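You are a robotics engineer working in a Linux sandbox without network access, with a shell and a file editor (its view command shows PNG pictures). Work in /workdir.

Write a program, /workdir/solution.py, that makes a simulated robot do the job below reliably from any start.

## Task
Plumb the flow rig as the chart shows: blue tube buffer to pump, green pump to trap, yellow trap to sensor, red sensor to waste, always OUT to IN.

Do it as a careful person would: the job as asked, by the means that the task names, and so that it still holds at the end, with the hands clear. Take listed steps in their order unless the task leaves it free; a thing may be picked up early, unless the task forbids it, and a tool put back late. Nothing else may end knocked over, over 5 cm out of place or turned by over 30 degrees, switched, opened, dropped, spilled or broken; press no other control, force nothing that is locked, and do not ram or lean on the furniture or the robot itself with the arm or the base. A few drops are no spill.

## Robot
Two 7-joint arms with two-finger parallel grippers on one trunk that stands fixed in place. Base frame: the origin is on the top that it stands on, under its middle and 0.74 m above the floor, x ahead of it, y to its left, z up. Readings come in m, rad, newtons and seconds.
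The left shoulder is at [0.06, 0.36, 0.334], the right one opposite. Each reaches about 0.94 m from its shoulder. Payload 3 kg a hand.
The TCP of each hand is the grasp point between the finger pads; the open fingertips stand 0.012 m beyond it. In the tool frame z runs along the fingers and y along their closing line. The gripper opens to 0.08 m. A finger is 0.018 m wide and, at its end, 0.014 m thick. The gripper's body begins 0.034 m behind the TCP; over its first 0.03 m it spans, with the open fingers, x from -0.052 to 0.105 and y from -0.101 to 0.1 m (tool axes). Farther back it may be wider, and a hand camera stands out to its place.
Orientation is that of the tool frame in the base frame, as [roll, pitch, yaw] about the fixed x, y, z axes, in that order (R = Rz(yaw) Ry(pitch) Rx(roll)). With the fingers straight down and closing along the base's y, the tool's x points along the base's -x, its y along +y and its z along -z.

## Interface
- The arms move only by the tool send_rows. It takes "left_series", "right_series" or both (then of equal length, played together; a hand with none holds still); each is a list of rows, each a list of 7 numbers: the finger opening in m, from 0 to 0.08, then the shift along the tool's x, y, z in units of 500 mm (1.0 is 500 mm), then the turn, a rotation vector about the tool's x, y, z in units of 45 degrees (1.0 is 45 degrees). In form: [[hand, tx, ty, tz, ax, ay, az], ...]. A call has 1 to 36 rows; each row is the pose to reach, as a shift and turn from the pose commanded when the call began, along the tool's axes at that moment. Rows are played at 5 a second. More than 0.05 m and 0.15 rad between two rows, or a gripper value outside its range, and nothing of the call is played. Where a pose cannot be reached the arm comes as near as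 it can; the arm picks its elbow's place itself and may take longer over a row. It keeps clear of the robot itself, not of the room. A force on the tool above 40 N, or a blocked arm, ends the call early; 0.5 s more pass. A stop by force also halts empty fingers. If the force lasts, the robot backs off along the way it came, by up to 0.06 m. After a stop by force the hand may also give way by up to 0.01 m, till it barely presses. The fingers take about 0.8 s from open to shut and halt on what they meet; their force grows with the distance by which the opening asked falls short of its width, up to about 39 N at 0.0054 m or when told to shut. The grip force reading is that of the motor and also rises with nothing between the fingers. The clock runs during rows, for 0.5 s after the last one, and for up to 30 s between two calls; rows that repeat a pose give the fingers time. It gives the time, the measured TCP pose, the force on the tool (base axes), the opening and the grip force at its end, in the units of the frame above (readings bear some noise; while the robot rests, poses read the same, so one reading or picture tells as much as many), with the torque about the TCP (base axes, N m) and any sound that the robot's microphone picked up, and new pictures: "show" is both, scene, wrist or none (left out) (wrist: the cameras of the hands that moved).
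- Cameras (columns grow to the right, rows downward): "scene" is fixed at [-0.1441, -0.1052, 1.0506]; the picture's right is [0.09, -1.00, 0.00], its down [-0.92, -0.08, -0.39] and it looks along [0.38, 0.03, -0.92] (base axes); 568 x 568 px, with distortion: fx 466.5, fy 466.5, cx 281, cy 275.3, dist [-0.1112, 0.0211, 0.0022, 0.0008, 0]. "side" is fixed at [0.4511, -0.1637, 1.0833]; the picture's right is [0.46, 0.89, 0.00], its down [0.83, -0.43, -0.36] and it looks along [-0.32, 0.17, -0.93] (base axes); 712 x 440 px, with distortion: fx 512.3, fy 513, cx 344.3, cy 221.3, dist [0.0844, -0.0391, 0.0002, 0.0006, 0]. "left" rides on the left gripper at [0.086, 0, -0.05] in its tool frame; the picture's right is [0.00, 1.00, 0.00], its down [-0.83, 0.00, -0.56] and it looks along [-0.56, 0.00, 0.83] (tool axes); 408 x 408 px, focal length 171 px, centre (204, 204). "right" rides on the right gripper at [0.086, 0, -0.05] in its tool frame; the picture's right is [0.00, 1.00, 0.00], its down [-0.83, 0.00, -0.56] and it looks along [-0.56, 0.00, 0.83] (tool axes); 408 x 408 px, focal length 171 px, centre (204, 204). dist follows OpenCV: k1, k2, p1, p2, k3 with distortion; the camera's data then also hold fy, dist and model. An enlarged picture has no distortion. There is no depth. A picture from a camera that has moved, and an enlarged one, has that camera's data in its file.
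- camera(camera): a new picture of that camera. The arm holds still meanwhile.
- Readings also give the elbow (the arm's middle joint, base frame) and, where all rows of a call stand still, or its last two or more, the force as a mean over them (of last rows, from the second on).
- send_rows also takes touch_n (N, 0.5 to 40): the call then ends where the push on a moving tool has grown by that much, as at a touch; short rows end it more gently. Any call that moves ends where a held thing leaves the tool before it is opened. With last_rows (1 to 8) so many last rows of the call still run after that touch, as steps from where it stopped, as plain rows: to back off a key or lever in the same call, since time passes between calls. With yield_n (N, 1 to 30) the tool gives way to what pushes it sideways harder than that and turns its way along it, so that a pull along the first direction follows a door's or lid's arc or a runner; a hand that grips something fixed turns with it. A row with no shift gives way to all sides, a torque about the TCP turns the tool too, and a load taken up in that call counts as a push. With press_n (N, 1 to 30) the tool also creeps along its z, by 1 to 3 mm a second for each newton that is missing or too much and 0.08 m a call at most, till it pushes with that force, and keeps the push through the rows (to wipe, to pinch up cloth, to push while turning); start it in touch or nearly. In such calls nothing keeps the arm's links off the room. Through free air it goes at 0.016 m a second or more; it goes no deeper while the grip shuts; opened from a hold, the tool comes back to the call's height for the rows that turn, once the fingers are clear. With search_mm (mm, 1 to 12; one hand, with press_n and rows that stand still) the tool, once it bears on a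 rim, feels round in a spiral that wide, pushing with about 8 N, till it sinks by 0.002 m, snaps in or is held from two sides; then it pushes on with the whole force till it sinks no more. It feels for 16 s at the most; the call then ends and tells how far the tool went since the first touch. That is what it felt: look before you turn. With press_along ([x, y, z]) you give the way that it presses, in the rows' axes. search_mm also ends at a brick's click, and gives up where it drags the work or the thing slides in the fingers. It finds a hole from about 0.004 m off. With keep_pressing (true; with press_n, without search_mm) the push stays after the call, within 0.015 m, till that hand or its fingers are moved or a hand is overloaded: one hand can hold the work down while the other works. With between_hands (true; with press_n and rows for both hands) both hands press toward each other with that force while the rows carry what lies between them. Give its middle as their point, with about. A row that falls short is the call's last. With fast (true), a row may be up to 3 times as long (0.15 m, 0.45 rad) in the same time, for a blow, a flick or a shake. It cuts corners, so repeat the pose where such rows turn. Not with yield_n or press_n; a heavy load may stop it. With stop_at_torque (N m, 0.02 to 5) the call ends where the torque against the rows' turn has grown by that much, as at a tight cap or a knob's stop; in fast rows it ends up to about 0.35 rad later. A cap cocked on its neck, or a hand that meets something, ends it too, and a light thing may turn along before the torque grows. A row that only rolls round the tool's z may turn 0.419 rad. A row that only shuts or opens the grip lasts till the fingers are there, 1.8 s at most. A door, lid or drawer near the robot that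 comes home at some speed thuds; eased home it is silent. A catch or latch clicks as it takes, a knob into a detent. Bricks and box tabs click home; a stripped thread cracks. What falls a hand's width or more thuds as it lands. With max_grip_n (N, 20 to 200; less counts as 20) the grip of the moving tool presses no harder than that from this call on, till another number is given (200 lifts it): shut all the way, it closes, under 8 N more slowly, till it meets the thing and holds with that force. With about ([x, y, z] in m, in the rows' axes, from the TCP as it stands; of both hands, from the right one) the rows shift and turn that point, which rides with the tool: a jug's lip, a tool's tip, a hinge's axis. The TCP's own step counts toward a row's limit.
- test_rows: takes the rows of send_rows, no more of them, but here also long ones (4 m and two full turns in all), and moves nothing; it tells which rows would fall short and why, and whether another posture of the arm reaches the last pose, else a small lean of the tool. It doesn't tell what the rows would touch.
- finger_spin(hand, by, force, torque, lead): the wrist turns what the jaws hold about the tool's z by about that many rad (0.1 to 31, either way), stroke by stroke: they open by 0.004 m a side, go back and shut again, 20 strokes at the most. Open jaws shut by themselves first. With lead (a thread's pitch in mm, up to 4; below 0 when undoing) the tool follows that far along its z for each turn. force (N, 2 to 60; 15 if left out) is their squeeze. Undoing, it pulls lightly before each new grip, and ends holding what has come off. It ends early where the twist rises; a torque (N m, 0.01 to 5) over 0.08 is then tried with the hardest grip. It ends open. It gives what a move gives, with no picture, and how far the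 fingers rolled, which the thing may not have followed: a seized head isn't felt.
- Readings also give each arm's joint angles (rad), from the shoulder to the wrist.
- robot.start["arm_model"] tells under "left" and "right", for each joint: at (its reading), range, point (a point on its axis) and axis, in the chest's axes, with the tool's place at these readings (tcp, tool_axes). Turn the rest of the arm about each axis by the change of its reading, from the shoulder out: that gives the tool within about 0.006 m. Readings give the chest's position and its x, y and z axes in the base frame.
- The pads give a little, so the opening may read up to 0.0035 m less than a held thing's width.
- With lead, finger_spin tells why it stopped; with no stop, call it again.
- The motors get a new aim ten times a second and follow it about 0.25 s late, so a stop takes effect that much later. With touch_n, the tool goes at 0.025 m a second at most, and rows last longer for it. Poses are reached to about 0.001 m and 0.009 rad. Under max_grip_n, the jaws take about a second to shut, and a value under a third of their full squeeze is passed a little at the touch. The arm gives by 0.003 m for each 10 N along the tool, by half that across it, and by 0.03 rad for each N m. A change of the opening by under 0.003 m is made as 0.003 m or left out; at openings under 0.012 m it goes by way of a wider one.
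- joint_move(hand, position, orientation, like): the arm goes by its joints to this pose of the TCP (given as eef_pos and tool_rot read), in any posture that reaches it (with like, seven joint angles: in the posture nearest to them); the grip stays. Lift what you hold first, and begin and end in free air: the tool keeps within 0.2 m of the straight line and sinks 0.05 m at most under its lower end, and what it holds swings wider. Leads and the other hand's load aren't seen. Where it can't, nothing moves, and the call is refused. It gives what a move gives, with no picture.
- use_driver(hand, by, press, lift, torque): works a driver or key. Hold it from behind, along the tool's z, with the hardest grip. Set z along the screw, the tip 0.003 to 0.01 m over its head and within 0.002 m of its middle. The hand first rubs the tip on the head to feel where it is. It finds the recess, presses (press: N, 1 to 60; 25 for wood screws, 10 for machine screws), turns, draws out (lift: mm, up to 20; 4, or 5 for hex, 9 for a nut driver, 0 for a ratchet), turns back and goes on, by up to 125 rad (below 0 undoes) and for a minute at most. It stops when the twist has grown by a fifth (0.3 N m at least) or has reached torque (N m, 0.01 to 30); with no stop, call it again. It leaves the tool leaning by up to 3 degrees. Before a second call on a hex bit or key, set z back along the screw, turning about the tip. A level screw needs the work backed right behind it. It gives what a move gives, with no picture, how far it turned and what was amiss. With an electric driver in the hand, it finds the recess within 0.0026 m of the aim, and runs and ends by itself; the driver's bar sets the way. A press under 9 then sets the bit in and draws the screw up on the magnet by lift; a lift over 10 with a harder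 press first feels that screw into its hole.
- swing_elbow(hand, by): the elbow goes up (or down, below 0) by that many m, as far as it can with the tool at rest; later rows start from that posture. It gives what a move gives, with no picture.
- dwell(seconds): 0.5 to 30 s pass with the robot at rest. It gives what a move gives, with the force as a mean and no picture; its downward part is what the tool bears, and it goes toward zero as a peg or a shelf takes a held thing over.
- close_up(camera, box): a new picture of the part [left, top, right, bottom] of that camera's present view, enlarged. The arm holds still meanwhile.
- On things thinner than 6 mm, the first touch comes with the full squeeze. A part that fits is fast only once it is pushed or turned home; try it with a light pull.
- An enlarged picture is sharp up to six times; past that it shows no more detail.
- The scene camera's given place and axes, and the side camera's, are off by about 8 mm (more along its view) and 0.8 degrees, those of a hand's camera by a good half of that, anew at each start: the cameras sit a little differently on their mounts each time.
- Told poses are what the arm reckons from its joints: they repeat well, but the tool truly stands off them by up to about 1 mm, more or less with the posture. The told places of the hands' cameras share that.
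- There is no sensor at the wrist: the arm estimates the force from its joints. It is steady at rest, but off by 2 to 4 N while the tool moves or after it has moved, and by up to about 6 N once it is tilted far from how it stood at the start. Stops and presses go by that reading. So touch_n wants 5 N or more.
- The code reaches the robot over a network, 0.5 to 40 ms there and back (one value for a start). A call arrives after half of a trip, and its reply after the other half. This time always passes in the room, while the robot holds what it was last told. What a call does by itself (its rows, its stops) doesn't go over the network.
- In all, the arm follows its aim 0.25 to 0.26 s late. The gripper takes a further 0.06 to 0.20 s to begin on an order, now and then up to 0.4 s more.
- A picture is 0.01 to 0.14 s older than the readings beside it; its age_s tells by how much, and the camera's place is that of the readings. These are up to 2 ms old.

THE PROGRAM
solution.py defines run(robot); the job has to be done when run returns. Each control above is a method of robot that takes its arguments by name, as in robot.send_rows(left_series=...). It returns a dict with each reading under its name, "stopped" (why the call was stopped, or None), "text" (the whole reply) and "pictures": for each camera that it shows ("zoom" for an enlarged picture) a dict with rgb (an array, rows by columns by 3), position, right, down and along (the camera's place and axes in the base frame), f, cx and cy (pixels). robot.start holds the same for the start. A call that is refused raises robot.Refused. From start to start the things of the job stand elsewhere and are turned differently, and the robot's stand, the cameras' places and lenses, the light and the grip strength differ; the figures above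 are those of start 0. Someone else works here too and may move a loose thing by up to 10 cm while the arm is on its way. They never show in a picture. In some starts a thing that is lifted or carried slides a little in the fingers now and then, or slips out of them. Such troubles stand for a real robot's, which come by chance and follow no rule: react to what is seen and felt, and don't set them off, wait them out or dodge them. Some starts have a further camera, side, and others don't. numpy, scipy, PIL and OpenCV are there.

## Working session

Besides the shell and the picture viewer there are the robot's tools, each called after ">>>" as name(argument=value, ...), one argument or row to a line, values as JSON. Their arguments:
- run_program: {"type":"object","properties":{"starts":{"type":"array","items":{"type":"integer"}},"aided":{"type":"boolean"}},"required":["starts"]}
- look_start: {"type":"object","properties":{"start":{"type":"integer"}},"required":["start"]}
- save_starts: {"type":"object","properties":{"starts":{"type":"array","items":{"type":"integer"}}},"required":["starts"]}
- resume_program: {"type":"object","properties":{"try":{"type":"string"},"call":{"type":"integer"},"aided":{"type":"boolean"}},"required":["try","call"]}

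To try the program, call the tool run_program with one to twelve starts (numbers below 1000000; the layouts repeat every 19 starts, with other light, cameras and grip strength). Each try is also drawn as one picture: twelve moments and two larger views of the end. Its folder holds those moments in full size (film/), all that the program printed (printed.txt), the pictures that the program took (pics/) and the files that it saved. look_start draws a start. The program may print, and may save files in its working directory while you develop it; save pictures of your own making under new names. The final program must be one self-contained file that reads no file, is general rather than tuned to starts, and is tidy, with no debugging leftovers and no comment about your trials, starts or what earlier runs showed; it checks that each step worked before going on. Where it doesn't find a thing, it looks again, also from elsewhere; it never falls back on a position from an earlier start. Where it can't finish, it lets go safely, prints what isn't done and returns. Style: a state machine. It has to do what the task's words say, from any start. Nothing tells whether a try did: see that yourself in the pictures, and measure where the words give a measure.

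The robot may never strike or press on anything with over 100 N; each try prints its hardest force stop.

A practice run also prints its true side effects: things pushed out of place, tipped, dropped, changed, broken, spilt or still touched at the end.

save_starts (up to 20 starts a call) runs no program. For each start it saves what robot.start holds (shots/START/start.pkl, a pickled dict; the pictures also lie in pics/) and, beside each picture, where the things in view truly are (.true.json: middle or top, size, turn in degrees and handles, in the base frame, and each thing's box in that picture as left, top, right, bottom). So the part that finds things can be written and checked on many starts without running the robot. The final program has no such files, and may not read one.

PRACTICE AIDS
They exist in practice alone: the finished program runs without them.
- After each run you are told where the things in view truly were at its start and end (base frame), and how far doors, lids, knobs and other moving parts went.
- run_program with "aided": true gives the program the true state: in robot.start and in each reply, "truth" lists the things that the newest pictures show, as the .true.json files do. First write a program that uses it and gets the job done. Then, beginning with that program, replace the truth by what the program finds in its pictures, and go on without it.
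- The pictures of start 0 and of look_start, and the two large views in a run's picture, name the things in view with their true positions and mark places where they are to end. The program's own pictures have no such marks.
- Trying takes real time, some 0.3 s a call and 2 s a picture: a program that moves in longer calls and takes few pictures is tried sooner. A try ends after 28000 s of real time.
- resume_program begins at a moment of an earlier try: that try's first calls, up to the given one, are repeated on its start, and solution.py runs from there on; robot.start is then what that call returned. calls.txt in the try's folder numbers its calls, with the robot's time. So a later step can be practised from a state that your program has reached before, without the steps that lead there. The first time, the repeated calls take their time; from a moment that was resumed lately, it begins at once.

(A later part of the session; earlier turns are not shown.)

```bash
cd /workdir && sed -n '421,$p' src/e_job.py
```

```text
            stands += [(x - 0.02, y + aside, 0.16, -6.0) for aside in (0.055, -0.055)]
        else:
            x, y = self.rig.origin[0], np.clip(arm.side * self.target[1], -0.12, 0.0)
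            area = around(np.r_[min(self.target[0] - 0.02, x - 0.11), self.target[1], 0.0], 0.125)
            stands = [(x - 0.02, y, 0.18, -20.0)]
            stands += [(x - 0.075, y + aside, 0.16, -6.0) for aside in (0.08, -0.08)]
        for stand in stands:
            self.travel(arm.mirrored(*stand))
            views.append(self.look(area))
        self.connectors = measure_connectors(views, effort.port.colour, self.rig, self.target)
        self.clouds = {colour: np.r_[tube_points(views, colour, self.rig),
                                     nose_points(views, colour, self.rig, self.target)]
                       for colour in PAINTS}

    def survey(self):
        """Take a close look at the loose ends, and at their tube for places to grip it."""
        effort = self.effort
        self.measure()
        effort.blind_looks += not self.connectors
        for port, connector in itertools.product((effort.port, effort.port.partner),
                                                 self.connectors):
            depth, beside = self.depth_in(port, connector)
            if beside < 0.003 and depth > NOSE[1] - NOSE[0] - 0.0015:
                self.plugged.add(port)
                return self.choose_port
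        return self.choose_grip if self.connectors else self.seek

    def depth_in(self, port, connector):
        """How deep the nose's tip is in the port, and how far from the port's axis."""
        depth, side, height = (connector.at(NOSE[1]) - self.rig.mouth(port)) @ self.rig.axes
        return depth, np.hypot(side, height)

    def ranked_grips(self, grips, arm):
        """The grips that this arm may reach, with what they cost it, the cheapest first.

        The oftener the connector has been laid out in vain, the dearer it is to do so again."""
        detour = min(1.65 + 0.6 * len(self.effort.used_spots), 5.0)
        ranked = [replace(grip, cost=grip.cost + strain(grip.pose, arm.side)
                          + detour * (not self.is_final(grip, arm))) for grip in grips]
        return sorted((grip for grip in ranked if grip.cost < np.inf), key=lambda grip: grip.cost)

    def choose_grip(self):
        """Take the cheapest grip that the arm reaches, unless the other arm has a better one."""
        effort, grips, scene = self.effort, [], (self.clouds, self.rig, self.plugged)
        for connector in self.connectors:
            port = self.port_for(connector, max(self.connectors, self.ends, key=len))
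            for grip in possible_grips(connector, port, *scene):
                grip.cost += (1.0 if effort.keeper else 3.0) * (port != effort.port)
                risk = winding_risk(grip.point, port, *scene)
                grip.cost += 20.0 * risk / (1 + len(effort.used_spots) // 2)
                for bad in effort.bad_grips:
                    grip.cost += 2.0 * np.exp(-np.linalg.norm(grip.pose.position - bad) / 0.01)
                if not self.arm.beside or (grip.facing and in_siding(grip.pose.position)):
                    grips.append(grip)
        own, other = (self.ranked_grips(grips, arm) for arm in (self.arm, self.other_arm()))
        if other and not effort.stuck:
            own = [grip for grip in own if grip.cost < other[0].cost + 1.2]
        self.arm.opening = 0.025
        self.grip = self.first_in_reach(own, lambda grip: grip.way_in[0])
        if self.grip is not None:
            return self.hover
        effort.stuck = {self.arm.name}
        return self.seek

    # --- taking it ----------------------------------------------------------------------------

    def hover(self):
        """Stand over the place to be gripped and check that the connector still lies there."""
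        grip, effort = self.grip, self.effort
        above, colour = grip.way_in[0], effort.port.colour
        self.arm.opening = grip.opening
        self.travel(above)
        if self.arm.miss(above) > 0.008:
            self.note_bad_grip()
            raise Setback("the hand doesn't get over the connector")
        view = self.look(around(grip.point, 0.035, 0.01))
        if grip.on_collar:
            seen = fit_connector([view], colour, grip.connector, (0.004, 0.004, 0.0003, 8, 1))
            shift = np.linalg.norm(seen.centre - grip.connector.centre)
            there = seen.quality > 0.6 and shift < 0.003
        else:
            patch = grip.point + grid(*[np.linspace(-0.005, 0.005, 5)] * 2, [0.0])[:, :, 0]
            there = view.sample(view.paints[colour] + view.covered(colour), patch).max() > 0.5
        if there or effort.rechecked:
            effort.rechecked = False
            return self.take
        effort.rechecked, self.grip = True, None
        return self.seek

    def note_bad_grip(self):
        """Shun this place from now on; after three bad grips the other arm gets a turn."""
        self.effort.bad_grips.append(self.grip.pose.position)
        if len(self.effort.bad_grips) % 3 == 0:
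            self.effort.stuck = {self.arm.name}

    def take(self):
        """Feel down to the connector, shut the fingers and judge by their width what they hold."""
        grip, arm, effort = self.grip, self.arm, self.effort
        if arm.feel_to(*grip.way_in[1:]) < 0.006:
            arm.set_opening(0.0)
        if not self.holding() or arm.width > grip.widths[1]:
            self.note_bad_grip()
            self.let_go()
            return self.seek
        effort.stuck, effort.idle_looks, effort.blind_looks = set(), 0, 0
        grip.fit_to_plug &= arm.pose.is_near(grip.pose, 0.003, 5)
        grip.held = arm.pose.inverse() @ grip.pose @ grip.held
        grip.held.position[1] = 0.0
        depth, beside = self.depth_in(effort.port, grip.connector)
        if depth > 0.0 and beside < 0.005 and self.is_final(grip, arm):
            return self.press
        self.follow(arm.pose.drawn_back(0.024))
        if arm.beside:
            return self.fetch
        if not self.is_final(grip, arm):
            return self.lay_out
        return self.stow if effort.keeper else self.carry

    def check_hold(self):
        if not self.holding():
            raise Setback("the connector slipped out")

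    def hoist(self, way):
        """Carry a hanging tube along a high way, noting where it would be if it fell."""
        for place in way:
            self.check_hold()
            self.arm.swing_to(self.arm.mirrored(*place))
            self.stowed[self.effort.port.colour] = self.arm if self.arm.beside else None

    def lift_clear(self):
        """Draw the whole tube up from among the others."""
        y = min(self.arm.side * self.arm.pose.position[1], 0.1)
        self.travel(self.arm.mirrored(0.27, y, 0.36, -5.0))

    def let_down(self, way=()):
        """Bring a hanging tube along the way to before the rig, and let it down, still held."""
        above, *down = LANDING_WAYS[self.arm.name]
        self.hoist([*(place for place in way if place[1] > above[1]), above])
        self.arm.move(*(self.arm.mirrored(*place) for place in down), step=0.02)
        self.check_hold()
        self.connectors, self.grip.connector.centre = [], self.arm.pose.position * [1, 1, 0]

    def stow(self):
        """Lift the whole tube off the table, and lay it down in the arm's siding."""
        side = self.arm.side
        self.lift_clear()
        self.hoist(HOIST_WAY)
        self.travel(Pose(self.rig.siding(side) + [-0.03, 0.04 * side, 0.05], tool_axes(90 * side)))
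        self.check_hold()
        self.put_down()
        return self.choose_port

    def fetch(self):
        """Lift the whole tube out of the siding, and bring it before the rig."""
        self.travel(self.arm.mirrored(*HOIST_WAY[-1]))
        self.let_down(HOIST_WAY[-2::-1])
        return self.carry if self.is_final(self.grip, self.arm) else self.lay_out

    def free_space(self, place):
        """How far the other tubes are from a place on the table, as the overview showed them."""
        offsets = 0.002 * grid(np.arange(-40, 26), np.arange(-25, 26), [0.0])[:, :, 0]
        lying = np.r_[place[:2], TUBE_RADIUS] + offsets
        rise = PORT_HEIGHT + 0.008 + self.rig.to_rig(lying)[..., :1] / 3  # of a tube from a port
        hanging = lying + np.clip(rise, 0.0, PORT_HEIGHT) * UP
        (x, y, _), view, free = np.moveaxis(offsets, -1, 0), self.overview, 0.05
        for colour in set(PAINTS) - {self.effort.port.colour}:
            hung = any(port.colour == colour for port in self.plugged)
            taken = view.sample(view.paints[colour], hanging if hung else lying) > 0.4
            tail = 0.04 * hung  # a hanging tube would also prop up the tube behind the connector
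            free = np.hypot(1.2 * (x - np.clip(x, -tail, 0.0)), y)[taken].min(initial=free)
        return free

    def lane(self):
        """The y at which the connector in hand is best laid, and the cost per metre off it."""
        port = self.grip.port
        in_a_loop = any(Rig.port_y(other) < Rig.port_y(port) < Rig.port_y(other.partner)
                        for other in self.plugged if other.partner in self.plugged)
        if len(self.plugged) > 1 and not in_a_loop:
            return self.rig.mouth(port)[1], 15.0
        return (self.arm.pose.position[1] + self.rig.mouth(port)[1]) / 2, 6.0

    def place_cost(self, place):
        """How badly the connector in hand would lie at this place, for its next grip."""
        port, y, (lane, price) = self.grip.port, place[1], self.lane()
        best_depth = 0.06 if MODULE_TOPS[port.module][1] > 0.15 else 0.075
        cost = 30 * abs(self.rig.to_rig(place)[0] + best_depth) + price * abs(y - lane)
        cost += 70 * (0.05 - self.free_space(place))
        sides = [arm.side for arm in self.arms if self.can_deliver(arm)]
        cost += 40 * max(sum(sides) * y - 0.04, 0.0)  # within easy reach of an arm that can deliver
        others = [one for one in self.connectors
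                  if one is not self.grip.connector and self.grip.trailing < 0.04]
        for other in others if self.loose else [self.rig.seat(port.partner)]:
            apart = (place - other.centre) @ self.rig.outward(port)  # on the port's side
            cost += 70 * np.clip(0.05 - apart, 0.0, 0.04)
        for used in self.effort.used_spots:
            cost += np.exp(-np.linalg.norm(place - used) / 0.02)
        return cost

    def laying_places(self):
        """Places for the front of the stiff piece in the hand, with where the connector would end.

        Returns a list of (cost, place, end), the best first."""
        start, partner, places = self.grip.connector.centre, self.grip.port.partner, []
        for depth, y in itertools.product((0.05, 0.06, 0.075, 0.09, 0.11, 0.14),
                                          np.arange(-0.21, 0.211, 0.015)):
            place = np.array([self.rig.to_base([-depth, y, 0.0])[0], y, COLLAR[2]])
            if partner in self.plugged and np.linalg.norm(place - self.rig.mouth(partner)) > 0.21:
                continue
            distance = np.linalg.norm(start - place) + 1e-6
            end = place + (start - place) * min(self.grip.trailing / distance, 1.0)
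            cost = self.place_cost(end) + 40 * max(self.arm.side * y - 0.06, 0.0)
            cost += 80 * max(min(self.grip.trailing, 0.05) - np.linalg.norm(end - start), 0.0)
            places.append((cost, place, end))
        return sorted(places, key=lambda place: place[0])[:90]

    def laying_poses(self):
        """Grips as they could be set down to make the connector lie better, the best first."""
        grip, arm, options = self.grip, self.arm, []
        spare = min(0.015, self.slack(arm.pose) + 0.02)
        hand = grip.held.inverse().shifted([grip.trailing, 0.0, 0.0])
        share = min(grip.trailing / 0.08, 1.0)  # of the trailing tube in the connector's heading
        for (cost, place, end), heading, pitch in itertools.product(
                self.laying_places(), range(-180, 180, 15), (0, 10, -10)):
            pose = Pose(place, attitude(self.rig.yaw + heading, pitch)) @ hand
            height = max(pose.position[2] + abs(pitch) / 3000, lowest_height(pose.axes))
            pose = pose.at_height(height + 0.001)
            hardship = strain(pose, arm.side)
            if (hardship < 3.0 and abs(heading_of(-pose.axes[:, 0])) < 120
                    and pose.place(HAND_BODY)[:, 2].min() > 0.012
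                    and self.slack(pose) > spare and self.room(pose) > 0.005):
                bend = share * wrap(heading_of(end - place) - heading)
                across = abs(wrap(heading + bend))
                needed = 0.04 + 0.1 * np.sin(np.radians(min(across, 180 - across) - 25))
                total = cost + (1 - 0.6 * share) * across / 25 + abs(bend) / 60 + abs(pitch) / 30
                total += 60 * max(needed + self.rig.to_rig(end)[0], 0.0)  # room to grip it again
                options.append(replace(grip, point=end, pose=pose, cost=total + hardship))
        return sorted(options, key=lambda option: option.cost)

    def lay_out(self):
        """Lay the connector in a free place before the rig, pointing at it, for a better grip."""
        arm, effort = self.arm, self.effort
        chosen = self.first_in_reach(self.laying_poses(), lambda one: one.pose.shifted(0.025 * UP))
        if chosen is None:
            self.note_bad_grip()
            self.put_down()
            self.back_off()
            return self.seek
        self.target = chosen.point
        effort.used_spots.append(self.target)
        self.travel(chosen.pose.shifted(0.025 * UP))
        self.check_hold()
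        arm.feel_to(chosen.pose)
        carry_on = self.grip.on_collar and self.can_deliver(arm)
        self.let_go()
        return self.survey if carry_on and effort.looks < 3 and not arm.twisted else self.seek

    # --- plugging it --------------------------------------------------------------------------

    def plug_pose(self, gap, yaw, roll):
        """The hand's pose that holds the nose that gap before the port.

        The nose points up a little, as the push bends the wrist the other way. Further pushes
        with the same grip try other slopes."""
        axes = attitude(self.rig.yaw + yaw, (2, 6, -2)[self.grip.presses % 3], roll)
        tip = self.rig.mouth(self.effort.port) - gap * self.rig.inward
        return Pose(tip - NOSE[1] * axes[:, 0], axes) @ self.grip.held.inverse()

    def way_to_port(self):
        """Poses that lead before the port, the last being the one to press from; or None."""
        for yaw, roll in self.arm.side * APPROACHES:
            before = self.plug_pose(0.012, 3 * yaw, roll)
            start, home = self.plug_pose(0.004, yaw, roll), self.plug_pose(-0.011, yaw, roll)
            if self.rig.clearance(home.place(HAND_BODY), self.plugged) > 0.0015:
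                way = self.route(before, start, home)
                if way:
                    return way + [start]
        return None

    def carry(self):
        """Bring the connector before its port."""
        way = self.way_to_port()
        if way is None:
            other_can = self.can_deliver(self.other_arm())
            self.effort.too_short = {self.arm.name} if other_can else set()
            return self.lay_out
        self.follow(*way[:-1])
        return self.aim

    def aim(self):
        """Look how the connector now sits in the fingers, and set its nose before the hole."""
        arm, grip = self.arm, self.grip
        self.check_hold()
        expected = arm.pose @ grip.held
        view = arm.look(around(expected.position, 0.015, 0.015))
        seen = measure_held(view, self.effort.port.colour, expected)
        if seen is None:
            grip.held = arm.pose.inverse() @ expected.shifted(-0.012 * UP)  # it may hang lower
            return self.lay_out
        grip.held = arm.pose.inverse() @ seen
        grip.held.position[1] = 0.0
        sound = grip.presses < 3 and grip.lean < MOST_LEAN + 6 and not grip.by_the_rim
        way = sound and self.way_to_port()
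        if not way:
            return self.lay_out
        arm.move(*way, step=0.008)
        if arm.miss(way[-1]) > 0.006:
            raise Setback("the hand doesn't get to the port")
        return self.press

    def press(self):
        """Press the connector in, feeling for the hole and if need be rocking it, till it snaps."""
        arm, port, inward = self.arm, self.effort.port, self.rig.inward
        snapped = arm.push([arm.pose] * 3, inward, search_mm=5)
        if not snapped and self.holding():
            mouth = Pose(self.rig.mouth(port), self.rig.axes)
            hand = mouth.inverse() @ arm.pose
            poses = [mouth @ Pose(np.zeros(3), attitude(*turn)) @ hand for turn in ROCKING]
            snapped = arm.push(poses, inward)
        if snapped:
            self.plugged.add(port)
            self.verified = False
            self.let_go(0.02)
            return self.choose_port
        self.grip.presses += 1
        arm.move(arm.pose.shifted(-0.02 * inward), step=0.005)
        return self.aim

    # --- checking and ending ------------------------------------------------------------------

    def inspect(self):
        """Look at every port; those whose collar doesn't meet the panel are to be done again."""
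        self.inspections += 1
        for arm in self.arms:
            arm.heard_pop = False
        arm, unseen, self.crept = self.arm, set(self.plugged), []
        arm.opening = 0.08
        self.take_arm(arm)
        for y in -arm.side * np.array([0.17, 0.0, -0.17, 0.1, -0.1]):
            seats = {port: self.rig.seat(port) for port in unseen
                     if abs(self.rig.port_y(port) - y) < 0.13}
            if not seats:
                continue
            place = self.rig.to_base([-0.05, y, 0.15])
            place[1] = arm.side * np.clip(arm.side * place[1], -0.18, 0.08)
            self.travel(Pose(place, tool_axes(self.rig.yaw, -5.0)))
            view = arm.look(np.concatenate([around(seat.centre, 0.03) for seat in seats.values()]))
            gaps = {}
            for port, seat in seats.items():
                seen = fit_connector([view], port.colour, seat, (0.004, 0.001, 0.0001, 2, 1))
                gap = (seat.centre - seen.centre) @ self.rig.inward
                if seen.quality > 0.6 and gap < 0.0035:
                    gaps[port] = gap
            unseen -= set(gaps)
            flush = min([0.0002, *gaps.values()])
            self.crept += [port for port, gap in gaps.items()
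                           if gap - flush > 0.0005 + 0.001 * self.reseated.count(port)]
        self.plugged -= unseen
        self.verified = True
        return self.choose_port

    def take_seated(self, port):
        """Take hold of the connector in this port, which becomes the port in hand."""
        self.effort, seat = Effort(port), self.rig.seat(port)
        self.take_arm(self.arm if self.arm.side * seat.centre[1] < 0.05 else self.other_arm())
        self.grip = make_grip(port, seat, PLUG_SPOT, seat.at(PLUG_SPOT), seat.axis, self.rig.yaw,
                              24.0, 0.009)
        arm = self.arm
        arm.opening = self.grip.opening + 0.003
        for yaw, roll in arm.side * APPROACHES:
            home = self.plug_pose(NOSE[0] - NOSE[1], yaw, roll)
            free = self.rig.clearance(home.place(HAND_BODY), self.plugged) > 0.002
            way = free and self.route(home.drawn_back(0.03), home)
            if way:
                arm.move(*way)
                if arm.feel_to(home) < 0.003:
                    arm.set_opening(0.0)
                break
        return self.holding() and arm.width < self.grip.widths[1]

    def reseat(self):
        """Press a connector that has crept out a little home again."""
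        self.reseated.append(self.crept.pop())
        self.verified = False
        if self.take_seated(self.reseated[-1]):
            self.arm.push([self.arm.pose] * 5, self.rig.inward, force=22)
        self.let_go(0.02)
        return self.choose_port

    def unplug(self):
        """A tube's second end can't be had: pull out the first one, and lay the tube out afresh."""
        port = self.effort.port.partner
        self.begun_afresh.append(port.colour)
        if not self.take_seated(port):
            self.let_go(0.02)
            return self.choose_port
        self.plugged.discard(port)
        self.arm.move(self.arm.pose.shifted(-0.025 * self.rig.inward), step=0.005)
        self.arm.heard_pop = False
        self.check_hold()
        self.lift_clear()
        self.let_down()
        return self.lay_out

    def recover(self):
        """After a setback: put down what is held, get the hand clear and look afresh."""
        arm = self.arm
        if arm is None:
            return self.clear_the_way if self.setbacks < MOST_SETBACKS else None
        on_its_way = self.failed_state in (self.take, self.carry, self.aim, self.press)
        if self.holding() and on_its_way and not arm.beside:
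            self.back_off()
            return self.lay_out
        self.put_down()
        self.back_off()
        if self.setbacks >= MOST_SETBACKS:
            return self.finish
        if any(arm.rig is None for arm in self.arms):
            return self.find_the_rig
        busy = self.effort is not None and self.effort.port not in self.plugged
        return self.seek if busy else self.choose_port

    def finish(self):
        self.put_arm_away()
        return None


def run(robot):
    Plumber(robot).run()
```

```bash
cd /workdir && cat src/c_plan.py src/d_move.py
```

```text
# ---------------------------------------------------------------------------------------------
# Planning grips
# ---------------------------------------------------------------------------------------------

PLUG_SPOT = -0.007  # where along a connector it is held for plugging
MOST_LEAN = 36.0
SHOULDER = np.array([0.06, 0.36, 0.334])  # the left one
HOVER = 0.04
PAD_HALF, PAD_TIP, PAD_THICKNESS = 0.009, 0.012, 0.014
STIFF_LENGTH = 0.06  # so much tube turns with the hand; the rest trails like a rope
WRIST_BACK = 0.21  # from the tool's point to the wrist
# Level shifts, forward and sideways, at which the fingers may come down beside a hanging tube.
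SIDESTEPS = grid(0.008 * np.arange(-4, 5), 0.006 * np.arange(-5, 6), [0.0]).reshape(-1, 3)

# Points on the underside of the hand's body, its sensor box, its camera and the wrist (tool axes).
_ACROSS = np.linspace(-0.1, 0.1, 21)
_ROUND = np.array([attitude(yaw)[:, 0] for yaw in range(0, 360, 30)])
HAND_BODY = np.concatenate([points.reshape(-1, 3) for points in (
    grid([-0.019, 0.0, 0.019], _ACROSS, [-0.034]), grid([-0.03, 0.03], _ACROSS[::2], [-0.07]),
    grid([-0.052], [-0.016, 0.0, 0.016], [-0.049, -0.086]),
    grid([0.0975], [-0.02, 0.0, 0.02], [-0.055]), grid([0.074, 0.109], [-0.02, 0.02], [-0.07]),
    0.045 * _ROUND - 0.107 * UP, 0.055 * _ROUND - 0.16 * UP, 0.075 * _ROUND - WRIST_BACK * UP)])


def hand_points(pose, opening):
    sides = np.array([-1.0, 1.0])
    faces = np.outer(sides, opening / 2 + np.array([0, PAD_THICKNESS])).ravel()
    tips = grid(PAD_HALF * sides, faces, [PAD_TIP, -0.005])
    roots = grid(0.011 * sides, sides * (opening / 2 + 0.026), [-0.03])
    return pose.place(np.concatenate([tips.reshape(-1, 3), roots.reshape(-1, 3), HAND_BODY]))


def lowest_height(axes):
    """The height of the tool's point at which the fingertips just clear the table."""
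    return PAD_TIP * abs(axes[2, 2]) + PAD_HALF * abs(axes[2, 0]) + 0.0008


def trunk_gap(pose, side):
    """How much room the trunk leaves the wrist of the arm on that side, up to what is ample."""
    x, y, _ = pose.drawn_back(WRIST_BACK).position
    return min(x + 0.6 * max(abs(side * y + 0.03) - 0.05, 0.0), 0.15)


def about_shoulder(side, **turn):
    """The move that turns things about the shoulder on that side."""
    shoulder = Pose(SHOULDER * [1, side, 1], np.eye(3))
    return shoulder @ Pose(np.zeros(3), attitude(**turn)) @ shoulder.inverse()


def strain(pose, side):
    """The cost of a pose near the limits of the arm on that side; infinite well beyond them."""
    tilt = pitch_of(-pose.axes[:, 0])
    if in_siding(pose.position):  # the arm stands as before the rig, but a quarter turn further out
        if side * pose.position[1] < 0.0 or tilt > 15.0:  # tilting swings the elbow to the wall
            return np.inf
        pose = about_shoulder(side, yaw=-90.0 * side) @ pose
    wrist, hand = (pose.drawn_back(back).position * [1, side, 1] for back in (WRIST_BACK, 0.11))
    yaw = side * heading_of(-pose.axes[:, 0])
    folded = 0.26 + 0.0005 * max(tilt, 0.0)
    leeway = min(np.linalg.norm((wrist - SHOULDER)[:2]) - folded,  # the elbow folds no further
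                 np.linalg.norm((hand - SHOULDER * [1, -1, 1])[:2]) - 0.195,  # the other arm's foot
                 np.linalg.norm(hand[:2]) - 0.13,  # the trunk
                 wrist[0] + 0.4 * wrist[1] - 0.0018 * yaw - 0.02)  # the hand turns no further
    if leeway < -0.04:
        return np.inf
    return (60.0 * max(0.025 - leeway, 0.0) + 15.0 * (0.15 - trunk_gap(pose, side))
            + 0.015 * max(abs(yaw) - 35.0, 0.0))


def intrusion(points, radii, half_x, half_y, bottom):
    """How far balls at these points (tool axes) reach into a box that comes down to bottom."""
    x, y, z = np.moveaxis(points, -1, 0)
    inside = np.minimum.reduce([half_x - np.abs(x), half_y - np.abs(y), bottom - z]) + radii
    return inside.max(axis=-1, initial=0.0)


@dataclass
class Grip:
    """A way to take hold of a connector, or of its tube at the distance -spot behind it."""
    port: Port
    connector: Connector
    spot: float
    point: np.ndarray
    pose: Pose
    opening: float
    held: Pose  # of the connector in the tool's frame, once the jaws have turned it into line
    cost: float = 0.0
    fit_to_plug: bool = False
    presses: int = 0
    sidestep: np.ndarray = field(default_factory=lambda: np.zeros(3))

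    @property
    def crest(self):
        """The height at which the fingertips pass over what is to be gripped."""
        return self.point[2] + (COLLAR[2] if self.on_collar else RELIEF[2]) + 0.0015

    @property
    def way_in(self):
        """Poses that lead down at the sidestep, level to above the grip, and down to it."""
        rise = self.crest + lowest_height(self.pose.axes) - self.pose.position[2]
        near = self.pose.drawn_back(rise / -self.pose.axes[2, 2])
        slide = [near.shifted(self.sidestep), near] if self.sidestep.any() else []
        return [self.pose.drawn_back(HOVER).shifted(self.sidestep), *slide, self.pose]

    @property
    def on_collar(self):
        return self.spot > RELIEF[0]

    @property
    def fit_to_hoist(self):
        return self.facing and self.spot > COLLAR[0]

    @property
    def trailing(self):
        """The length of tube that trails between the stiff piece in the hand and the connector."""
        return max(-self.spot - STIFF_LENGTH, 0.0)

    @property
    def facing(self):
        """Whether the nose points away from the camera, as it must for plugging."""
        return self.held.axes[0, 0] < 0

    @property
    def lean(self):
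        """How far the fingers point toward the nose; that keeps the hand off the rig's bottles."""
        return pitch_of(self.held.axes[:, 0])

    @property
    def by_the_rim(self):
        """Whether the collar has slid so far forward that a push would pull it from the jaws."""
        return self.held.inverse().position[0] < COLLAR[0] - 0.003

    @property
    def widths(self):
        """The least and the most that the jaws read when they hold this and nothing else."""
        return 0.009 if self.on_collar else 0.0015, 0.0135 if self.spot > -0.03 else 0.0075


def make_grip(port, connector, spot, point, way, yaw, tilt, lift):
    """The grip at a point where connector or tube runs along way, the hand turned by yaw."""
    axes = tool_axes(yaw, tilt)
    pose = Pose(np.r_[point[:2], max(point[2] + lift, lowest_height(axes))], axes)
    heading = yaw if abs(wrap(yaw - heading_of(way))) < 90 else yaw + 180
    lying = Pose(point, attitude(heading, pitch_of(way) if spot > RELIEF[0] else 0.0))
    skew = np.radians(wrap(heading - heading_of(way)))
    width = 2 * COLLAR[2] if spot > RELIEF[0] - PAD_HALF else 2 * RELIEF[2]
    opening = width / np.cos(skew) + 2 * PAD_HALF * abs(np.tan(skew)) + 0.008
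    held = pose.inverse() @ lying.shifted(-spot * lying.axes[:, 0])
    return Grip(port, connector, spot, point, pose, opening, held, 1.4 * abs(skew))


def plan_way_in(grip, cloud, rig, plugged):
    """Choose the grip's sidestep. Returns the cost of the tubes that the hand meets on its way.

    A tube that hangs well above the connector is nudged aside by the fingers' outsides."""
    points, radii = grip.pose.inverse().place(cloud[:, :3]), cloud[:, 3]
    fingers = np.array([PAD_HALF + 0.001, grip.opening / 2 + PAD_THICKNESS + 0.001, PAD_TIP])
    body = max(intrusion(points, radii, 0.02, 0.1, -0.034),
               intrusion(points - [0.092, 0.0, 0.0], radii, 0.02, 0.02, -0.055))
    lying = cloud[:, 2] < grip.crest + 0.005
    tips = intrusion(points[lying], radii[lying], *fingers)
    cost = 30 * min(body, 0.03) + 1500 * min(tips, 0.004)
    hanging = ~lying & (np.abs(points[:, :2]).max(axis=1) < 0.065)
    shifts = SIDESTEPS @ attitude(heading_of(-grip.pose.axes[:, 0])).T
    met = intrusion(points[hanging] - (shifts @ grip.pose.axes)[:, None], radii[hanging] + 0.001,
                    *fingers)
    nudges = np.linalg.norm(shifts, axis=1)
    price = 100 + 4000 * max(rig.to_rig(grip.point)[0] + 0.075, 0.0)  # dear where tubes begin
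    costs = 1500 * np.minimum(met, 0.008) + (price + 6000 * nudges) * nudges
    for index in np.argsort(costs)[:12]:
        grip.sidestep = shifts[index]
        if all(rig.clearance(hand_points(pose, grip.opening), plugged) > 0.003
               for pose in grip.way_in[:-1]):
            return cost + costs[index]
    return np.inf


def room_at_port(grip, rig):
    """How far the hand stays off the rig when it pushes the connector home; 0 if it can't."""
    if not grip.facing or abs(grip.spot - PLUG_SPOT) > 0.004 or grip.lean > MOST_LEAN:
        return 0.0
    home = Pose(rig.seat(grip.port).centre, rig.axes) @ grip.held.inverse()
    return rig.clearance(home.place(HAND_BODY), ())


def winding_risk(point, port, clouds, rig, plugged):
    """The tube that would be lost to detours if it were lifted here, inside other tubes' loops.

    It passes under such a loop, so it gets wound round it when it is carried out over it."""
    own, risk = [rig.port_y(end) for end in (port, port.partner)], 0.0
    for other in plugged:
        low, high = sorted(rig.port_y(end) for end in (other, other.partner))
        apart = max(low - max(own), min(own) - high)
        if other.kind == "IN" and other.partner in plugged and apart > 0.0:
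            cloud = clouds[other.colour]
            abreast = cloud[np.abs(cloud[:, 1] - point[1]) < 0.01, 0]
            if abreast.min() < point[0] if len(abreast) else low < rig.to_rig(point)[1] < high:
                risk += apart
    return risk


def grips_at(connector, spot, point, way, port, cloud, rig, plugged):
    """Every grip at one place that keeps the hand off the rig, with its cost."""
    manners = [(tilt, 0.007) for tilt in (-28.0, -15.0, 0.0, 13.0)]  # tilt and lift
    skews = (-45, -30, -15, 0, 15, 30, 45)
    if spot > RELIEF[0]:
        manners += [(tilt, 0.009) for tilt in (7.0, 18.0, 22.0, 26.0, 30.0)] + [(0.0, 0.0103)]
        skews = range(-40, 41, 10)
    for flip, skew, (tilt, lift) in itertools.product((0, 180), skews, manners):
        yaw = wrap(heading_of(way) + flip + skew)
        if abs(yaw) > 115:
            continue
        grip = make_grip(port, connector, spot, point, way, yaw, tilt, lift)
        room = rig.clearance(hand_points(grip.pose, grip.opening), plugged)
        if room < 0.003:
            continue
        spare = room_at_port(grip, rig) if lift < 0.01 else 0.0
        grip.fit_to_plug = spare > 0.004 and (spot == PLUG_SPOT or abs(skew) < 15)
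        grip.cost += plan_way_in(grip, cloud, rig, plugged) + 0.06 * max(abs(skew) - 30, 0)
        grip.cost += 100 * max(0.007 - room, 0) + 0.004 * abs(tilt - 13.0) + (lift > 0.01)
        grip.cost += 40 * abs(spot - PLUG_SPOT) if grip.on_collar else 2.0 - 15 * spot
        grip.cost += 12 * grip.trailing + 0.08 * max(grip.lean - 27.0, 0.0)
        grip.cost += 60 * max(0.0075 - spare, 0.0) * grip.fit_to_plug
        grip.cost += (1.5 if grip.trailing else 3.5) * (not grip.facing)
        yield grip


def possible_grips(connector, port, clouds, rig, plugged):
    """The grips on a connector and along the tube behind it."""
    own = clouds[port.colour]
    others = [cloud for colour, cloud in clouds.items() if colour != port.colour]
    spots = (0.017, 0.011, 0.005, -0.001, PLUG_SPOT, -0.0105, -0.016, -0.021)
    line = [(spot, connector.at(spot), connector.axis) for spot in spots]
    line += [(-distance, point, way) for distance, point, way in trace_tube(connector, own)]
    for spot, point, way in line:
        if spot < COLLAR[1]:
            near = np.array([place for along, place, _ in line if abs(along - spot) < 0.06])
            apart = np.linalg.norm((own[:, None, :3] - near) * [1, 1, 0.3], axis=2).min(axis=1)
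            cloud = np.concatenate([own[apart > 0.007], *others])
            yield from grips_at(connector, spot, point, way, port, cloud, rig, plugged)
# ---------------------------------------------------------------------------------------------
# Moving
# ---------------------------------------------------------------------------------------------

CAMERA_PLACE = np.array([0.086, 0.0, -0.05])
CAMERA_AXES = np.array([[0.0, 1.0, 0.0], [-0.827, 0.0, -0.563], [-0.563, 0.0, 0.827]])
CAMERA_FOCAL, CAMERA_SIZE = 171.0, 408
PARK_JOINTS = [0.95, -0.26, -1.25, 1.9, -0.25, 1.4, -0.3]  # the shoulder turned out of the way
TRAVEL_HEIGHTS = (0.076, 0.11, 0.14, 0.18, 0.22)


class Setback(Exception):
    """A step didn't work; the message says how."""


class Arm:
    """One arm with its hand and camera. side is +1 for the left arm and -1 for the right."""

    def __init__(self, robot, readings, name, side):
        self.robot, self.readings, self.name, self.side = robot, readings, name, side
        self.opening = min(readings[name + "_width"], 0.08)
        self.mount, self.white, self.rig = np.zeros(6), None, None
        self.park_pose = self.mirrored(0.54, 0.42, 0.55)
        self.heard, self.heard_pop = "", False
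        self.trail, self.pull = [], np.zeros(3)  # poses passed; the force of the last catch

    @property
    def pose(self):
        turn = Rotation.from_euler("xyz", self.readings[self.name + "_tool_rot"])
        return Pose(np.array(self.readings[self.name + "_eef_pos"]), turn.as_matrix())

    @property
    def width(self):
        return self.readings[self.name + "_width"]

    @property
    def beside(self):
        """Whether the hand is over its siding."""
        return bool(in_siding(self.pose.position))

    @property
    def twisted(self):
        """Whether upper arm or forearm has crept round so far that it may run out of travel."""
        joints = self.readings[self.name + "_joint angles"]
        return abs(joints[2]) > 0.6 or abs(joints[4]) > 1.5

    def mirrored(self, x, y, z, tilt=0.0, yaw=0.0):
        """The pose that is to this arm what the given one is to the left arm."""
        return Pose(np.array([x, y * self.side, z]), tool_axes(yaw * self.side, tilt))

    def ready_pose(self, beside):
        return self.mirrored(*(SIDING_MIDDLE if beside else (0.25, -0.02)), 0.29)

    def note(self, reply):
        self.readings.update(reply)
        self.heard = str(reply.get("heard", ""))
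        self.heard_pop |= "pop" in self.heard
        return reply

    def series(self, poses):
        back, rows = self.pose.inverse(), []
        for pose in poses:
            local = back @ pose
            turn = Rotation.from_matrix(local.axes).as_rotvec() / (np.pi / 4)
            among_tubes = self.opening == 0.08 and pose.position[2] < 0.1  # don't spread there
            opening = min(self.width, 0.08) if among_tubes else self.opening
            rows.append([float(value) for value in (opening, *local.position / 0.5, *turn)])
        return {self.name + "_series": rows}

    def send(self, poses, **options):
        reply = self.note(self.robot.send_rows(**self.series(poses), **options))
        self.trail += poses if self.miss(poses[-1]) < 0.01 else [self.pose]
        return reply

    def path(self, goals, step):
        return [pose for start, goal in zip((self.pose, *goals), goals)
                for pose in start.towards(goal, step)]

    def move(self, *goals, step=0.04):
        """Go through free air from goal to goal and come to rest at the last."""
        poses = self.path(goals, step) + [goals[-1]] * 2
        for first in range(0, len(poses), 36):
            stopped = self.send(poses[first:first + 36])["stopped"]
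            if stopped:
                raise Setback(stopped)

    def is_pulled(self, limit):
        self.pull = np.array(self.readings[self.name + "_contact_force"])
        return np.linalg.norm(self.pull) > limit

    def haul(self, goals, limit, retreat):
        """Draw a tube slowly from goal to goal, and tell whether it came along.

        If it catches, the hand goes back the way it came, by retreat (m) at most."""
        poses, passed = self.path(goals, 0.02), [self.pose]
        if self.is_pulled(limit + 3.0):
            return False
        while poses:
            stopped = self.send(poses[:36], touch_n=limit)["stopped"]
            count = np.argmin([self.miss(pose) for pose in poses[:36]]) + 1 if stopped else 36
            passed += poses[:count]
            if stopped and "as much as was asked" not in stopped:
                raise Setback(stopped)
            if self.is_pulled(limit - 1.5 if stopped else limit + 3.0):
                self.move(*passed[-2::-1][:round(retreat / 0.02)], step=0.02)
                return False
            poses = self.path(poses[count:], 0.025)
        self.move(goals[-1])
        return True

    def retrace(self, height):
        """Go back the way the hand came, leaving out its dips, till it is that high."""
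        poses = [pose for pose in reversed(self.trail) if pose.position[2] > 0.07]
        lower = list(itertools.takewhile(lambda pose: pose.position[2] < height, poses))
        if len(lower) < len(poses):
            self.set_opening(0.02)
            self.move(*poses[:len(lower) + 1])

    def raise_whole(self, height):
        """Turn the whole arm about its shoulder, till the hand is that high; the wrist rests."""
        outward = unit((self.pose.position - SHOULDER * [1, self.side, 1]) * [1, 1, 0])
        poses = [about_shoulder(self.side, pitch=turn * outward[0], roll=turn * outward[1])
                 @ self.pose for turn in range(0, 60, 4)]
        self.move(*[pose for pose in poses if pose.position[2] < height])

    def miss(self, goal):
        """How far the fingertips and the hand are from where they should be."""
        probes = np.array([[0.0, 0.0, 0.0], [0.0, 0.1, -0.03], [0.1, 0.0, -0.05]])
        return np.linalg.norm(self.pose.place(probes) - goal.place(probes), axis=1).max()

    def feel_to(self, *goals):
        """Go slowly from goal to goal, ending at a touch. Returns how far short the hand is."""
        poses = self.path(goals, max(0.005, self.miss(goals[-1]) / 30)) + [goals[-1]]
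        self.send(poses[:36], touch_n=7.0)
        return np.linalg.norm(self.pose.position - goals[-1].position)

    def push(self, poses, direction, force=30, **options):
        """Go through the poses while pushing firmly that way. Returns whether something snapped."""
        along = (direction @ self.pose.axes).tolist()
        self.send(poses, press_n=force, press_along=along, **options)
        return "snap" in self.heard

    def set_opening(self, opening):
        self.opening = opening
        self.send([self.pose] * 2)

    def can_reach(self, *poses):
        return "fall short" not in self.robot.test_rows(**self.series(poses))["text"]

    def swing_to(self, pose, joints=None):
        """Go by the joints to a high pose, in a posture like the given one or with the elbow up."""
        x, y, _ = pose.drawn_back(WRIST_BACK).position * [1, self.side, 1] - SHOULDER
        bearing, yaw = float(np.arctan2(-y, x)), np.radians(heading_of(-pose.axes[:, 0]))
        joints = joints or [bearing, -0.3, 0.0, 2.5, 0.0, 0.95, bearing + self.side * float(yaw)]
        turn, self.trail = Rotation.from_matrix(pose.axes).as_euler("xyz"), []
        reply = self.note(self.robot.joint_move(hand=self.name, position=pose.position.tolist(),
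                                                orientation=turn.tolist(), like=joints))
        if reply["stopped"] or self.miss(pose) > 0.02:
            raise Setback(reply["stopped"] or f"the {self.name} arm fell short")

    def look(self, points=None):
        """A picture from this hand's camera, enlarged about the points if any are given."""
        if points is None:
            picture = self.note(self.robot.camera(camera=self.name))["pictures"][self.name]
        else:
            local = self.pose.inverse().place(points) - CAMERA_PLACE - self.mount[:3]
            local = local @ CAMERA_AXES.T
            pixels = CAMERA_SIZE / 2 + CAMERA_FOCAL * local[:, :2] / np.maximum(local[:, 2:], 0.02)
            pixels = np.clip(pixels, 0, CAMERA_SIZE)
            half = max(np.ptp(pixels, axis=0).max(), CAMERA_SIZE / 6) / 2
            middle = np.clip((pixels.min(0) + pixels.max(0)) / 2, half, CAMERA_SIZE - half)
            box = [int(value) for value in (*(middle - half), *(middle + half))]
            picture = self.note(self.robot.close_up(camera=self.name, box=box))["pictures"]["zoom"]
        if self.white is None:
            self.white = white_of(picture)
        return View(picture, self.pose.axes, self.mount, self.white)


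def around(point, reach, height=0.0):
    """The corners of a box about a point."""
    return point + grid([-reach, reach], [-reach, reach], [-height, height]).reshape(-1, 3)
```

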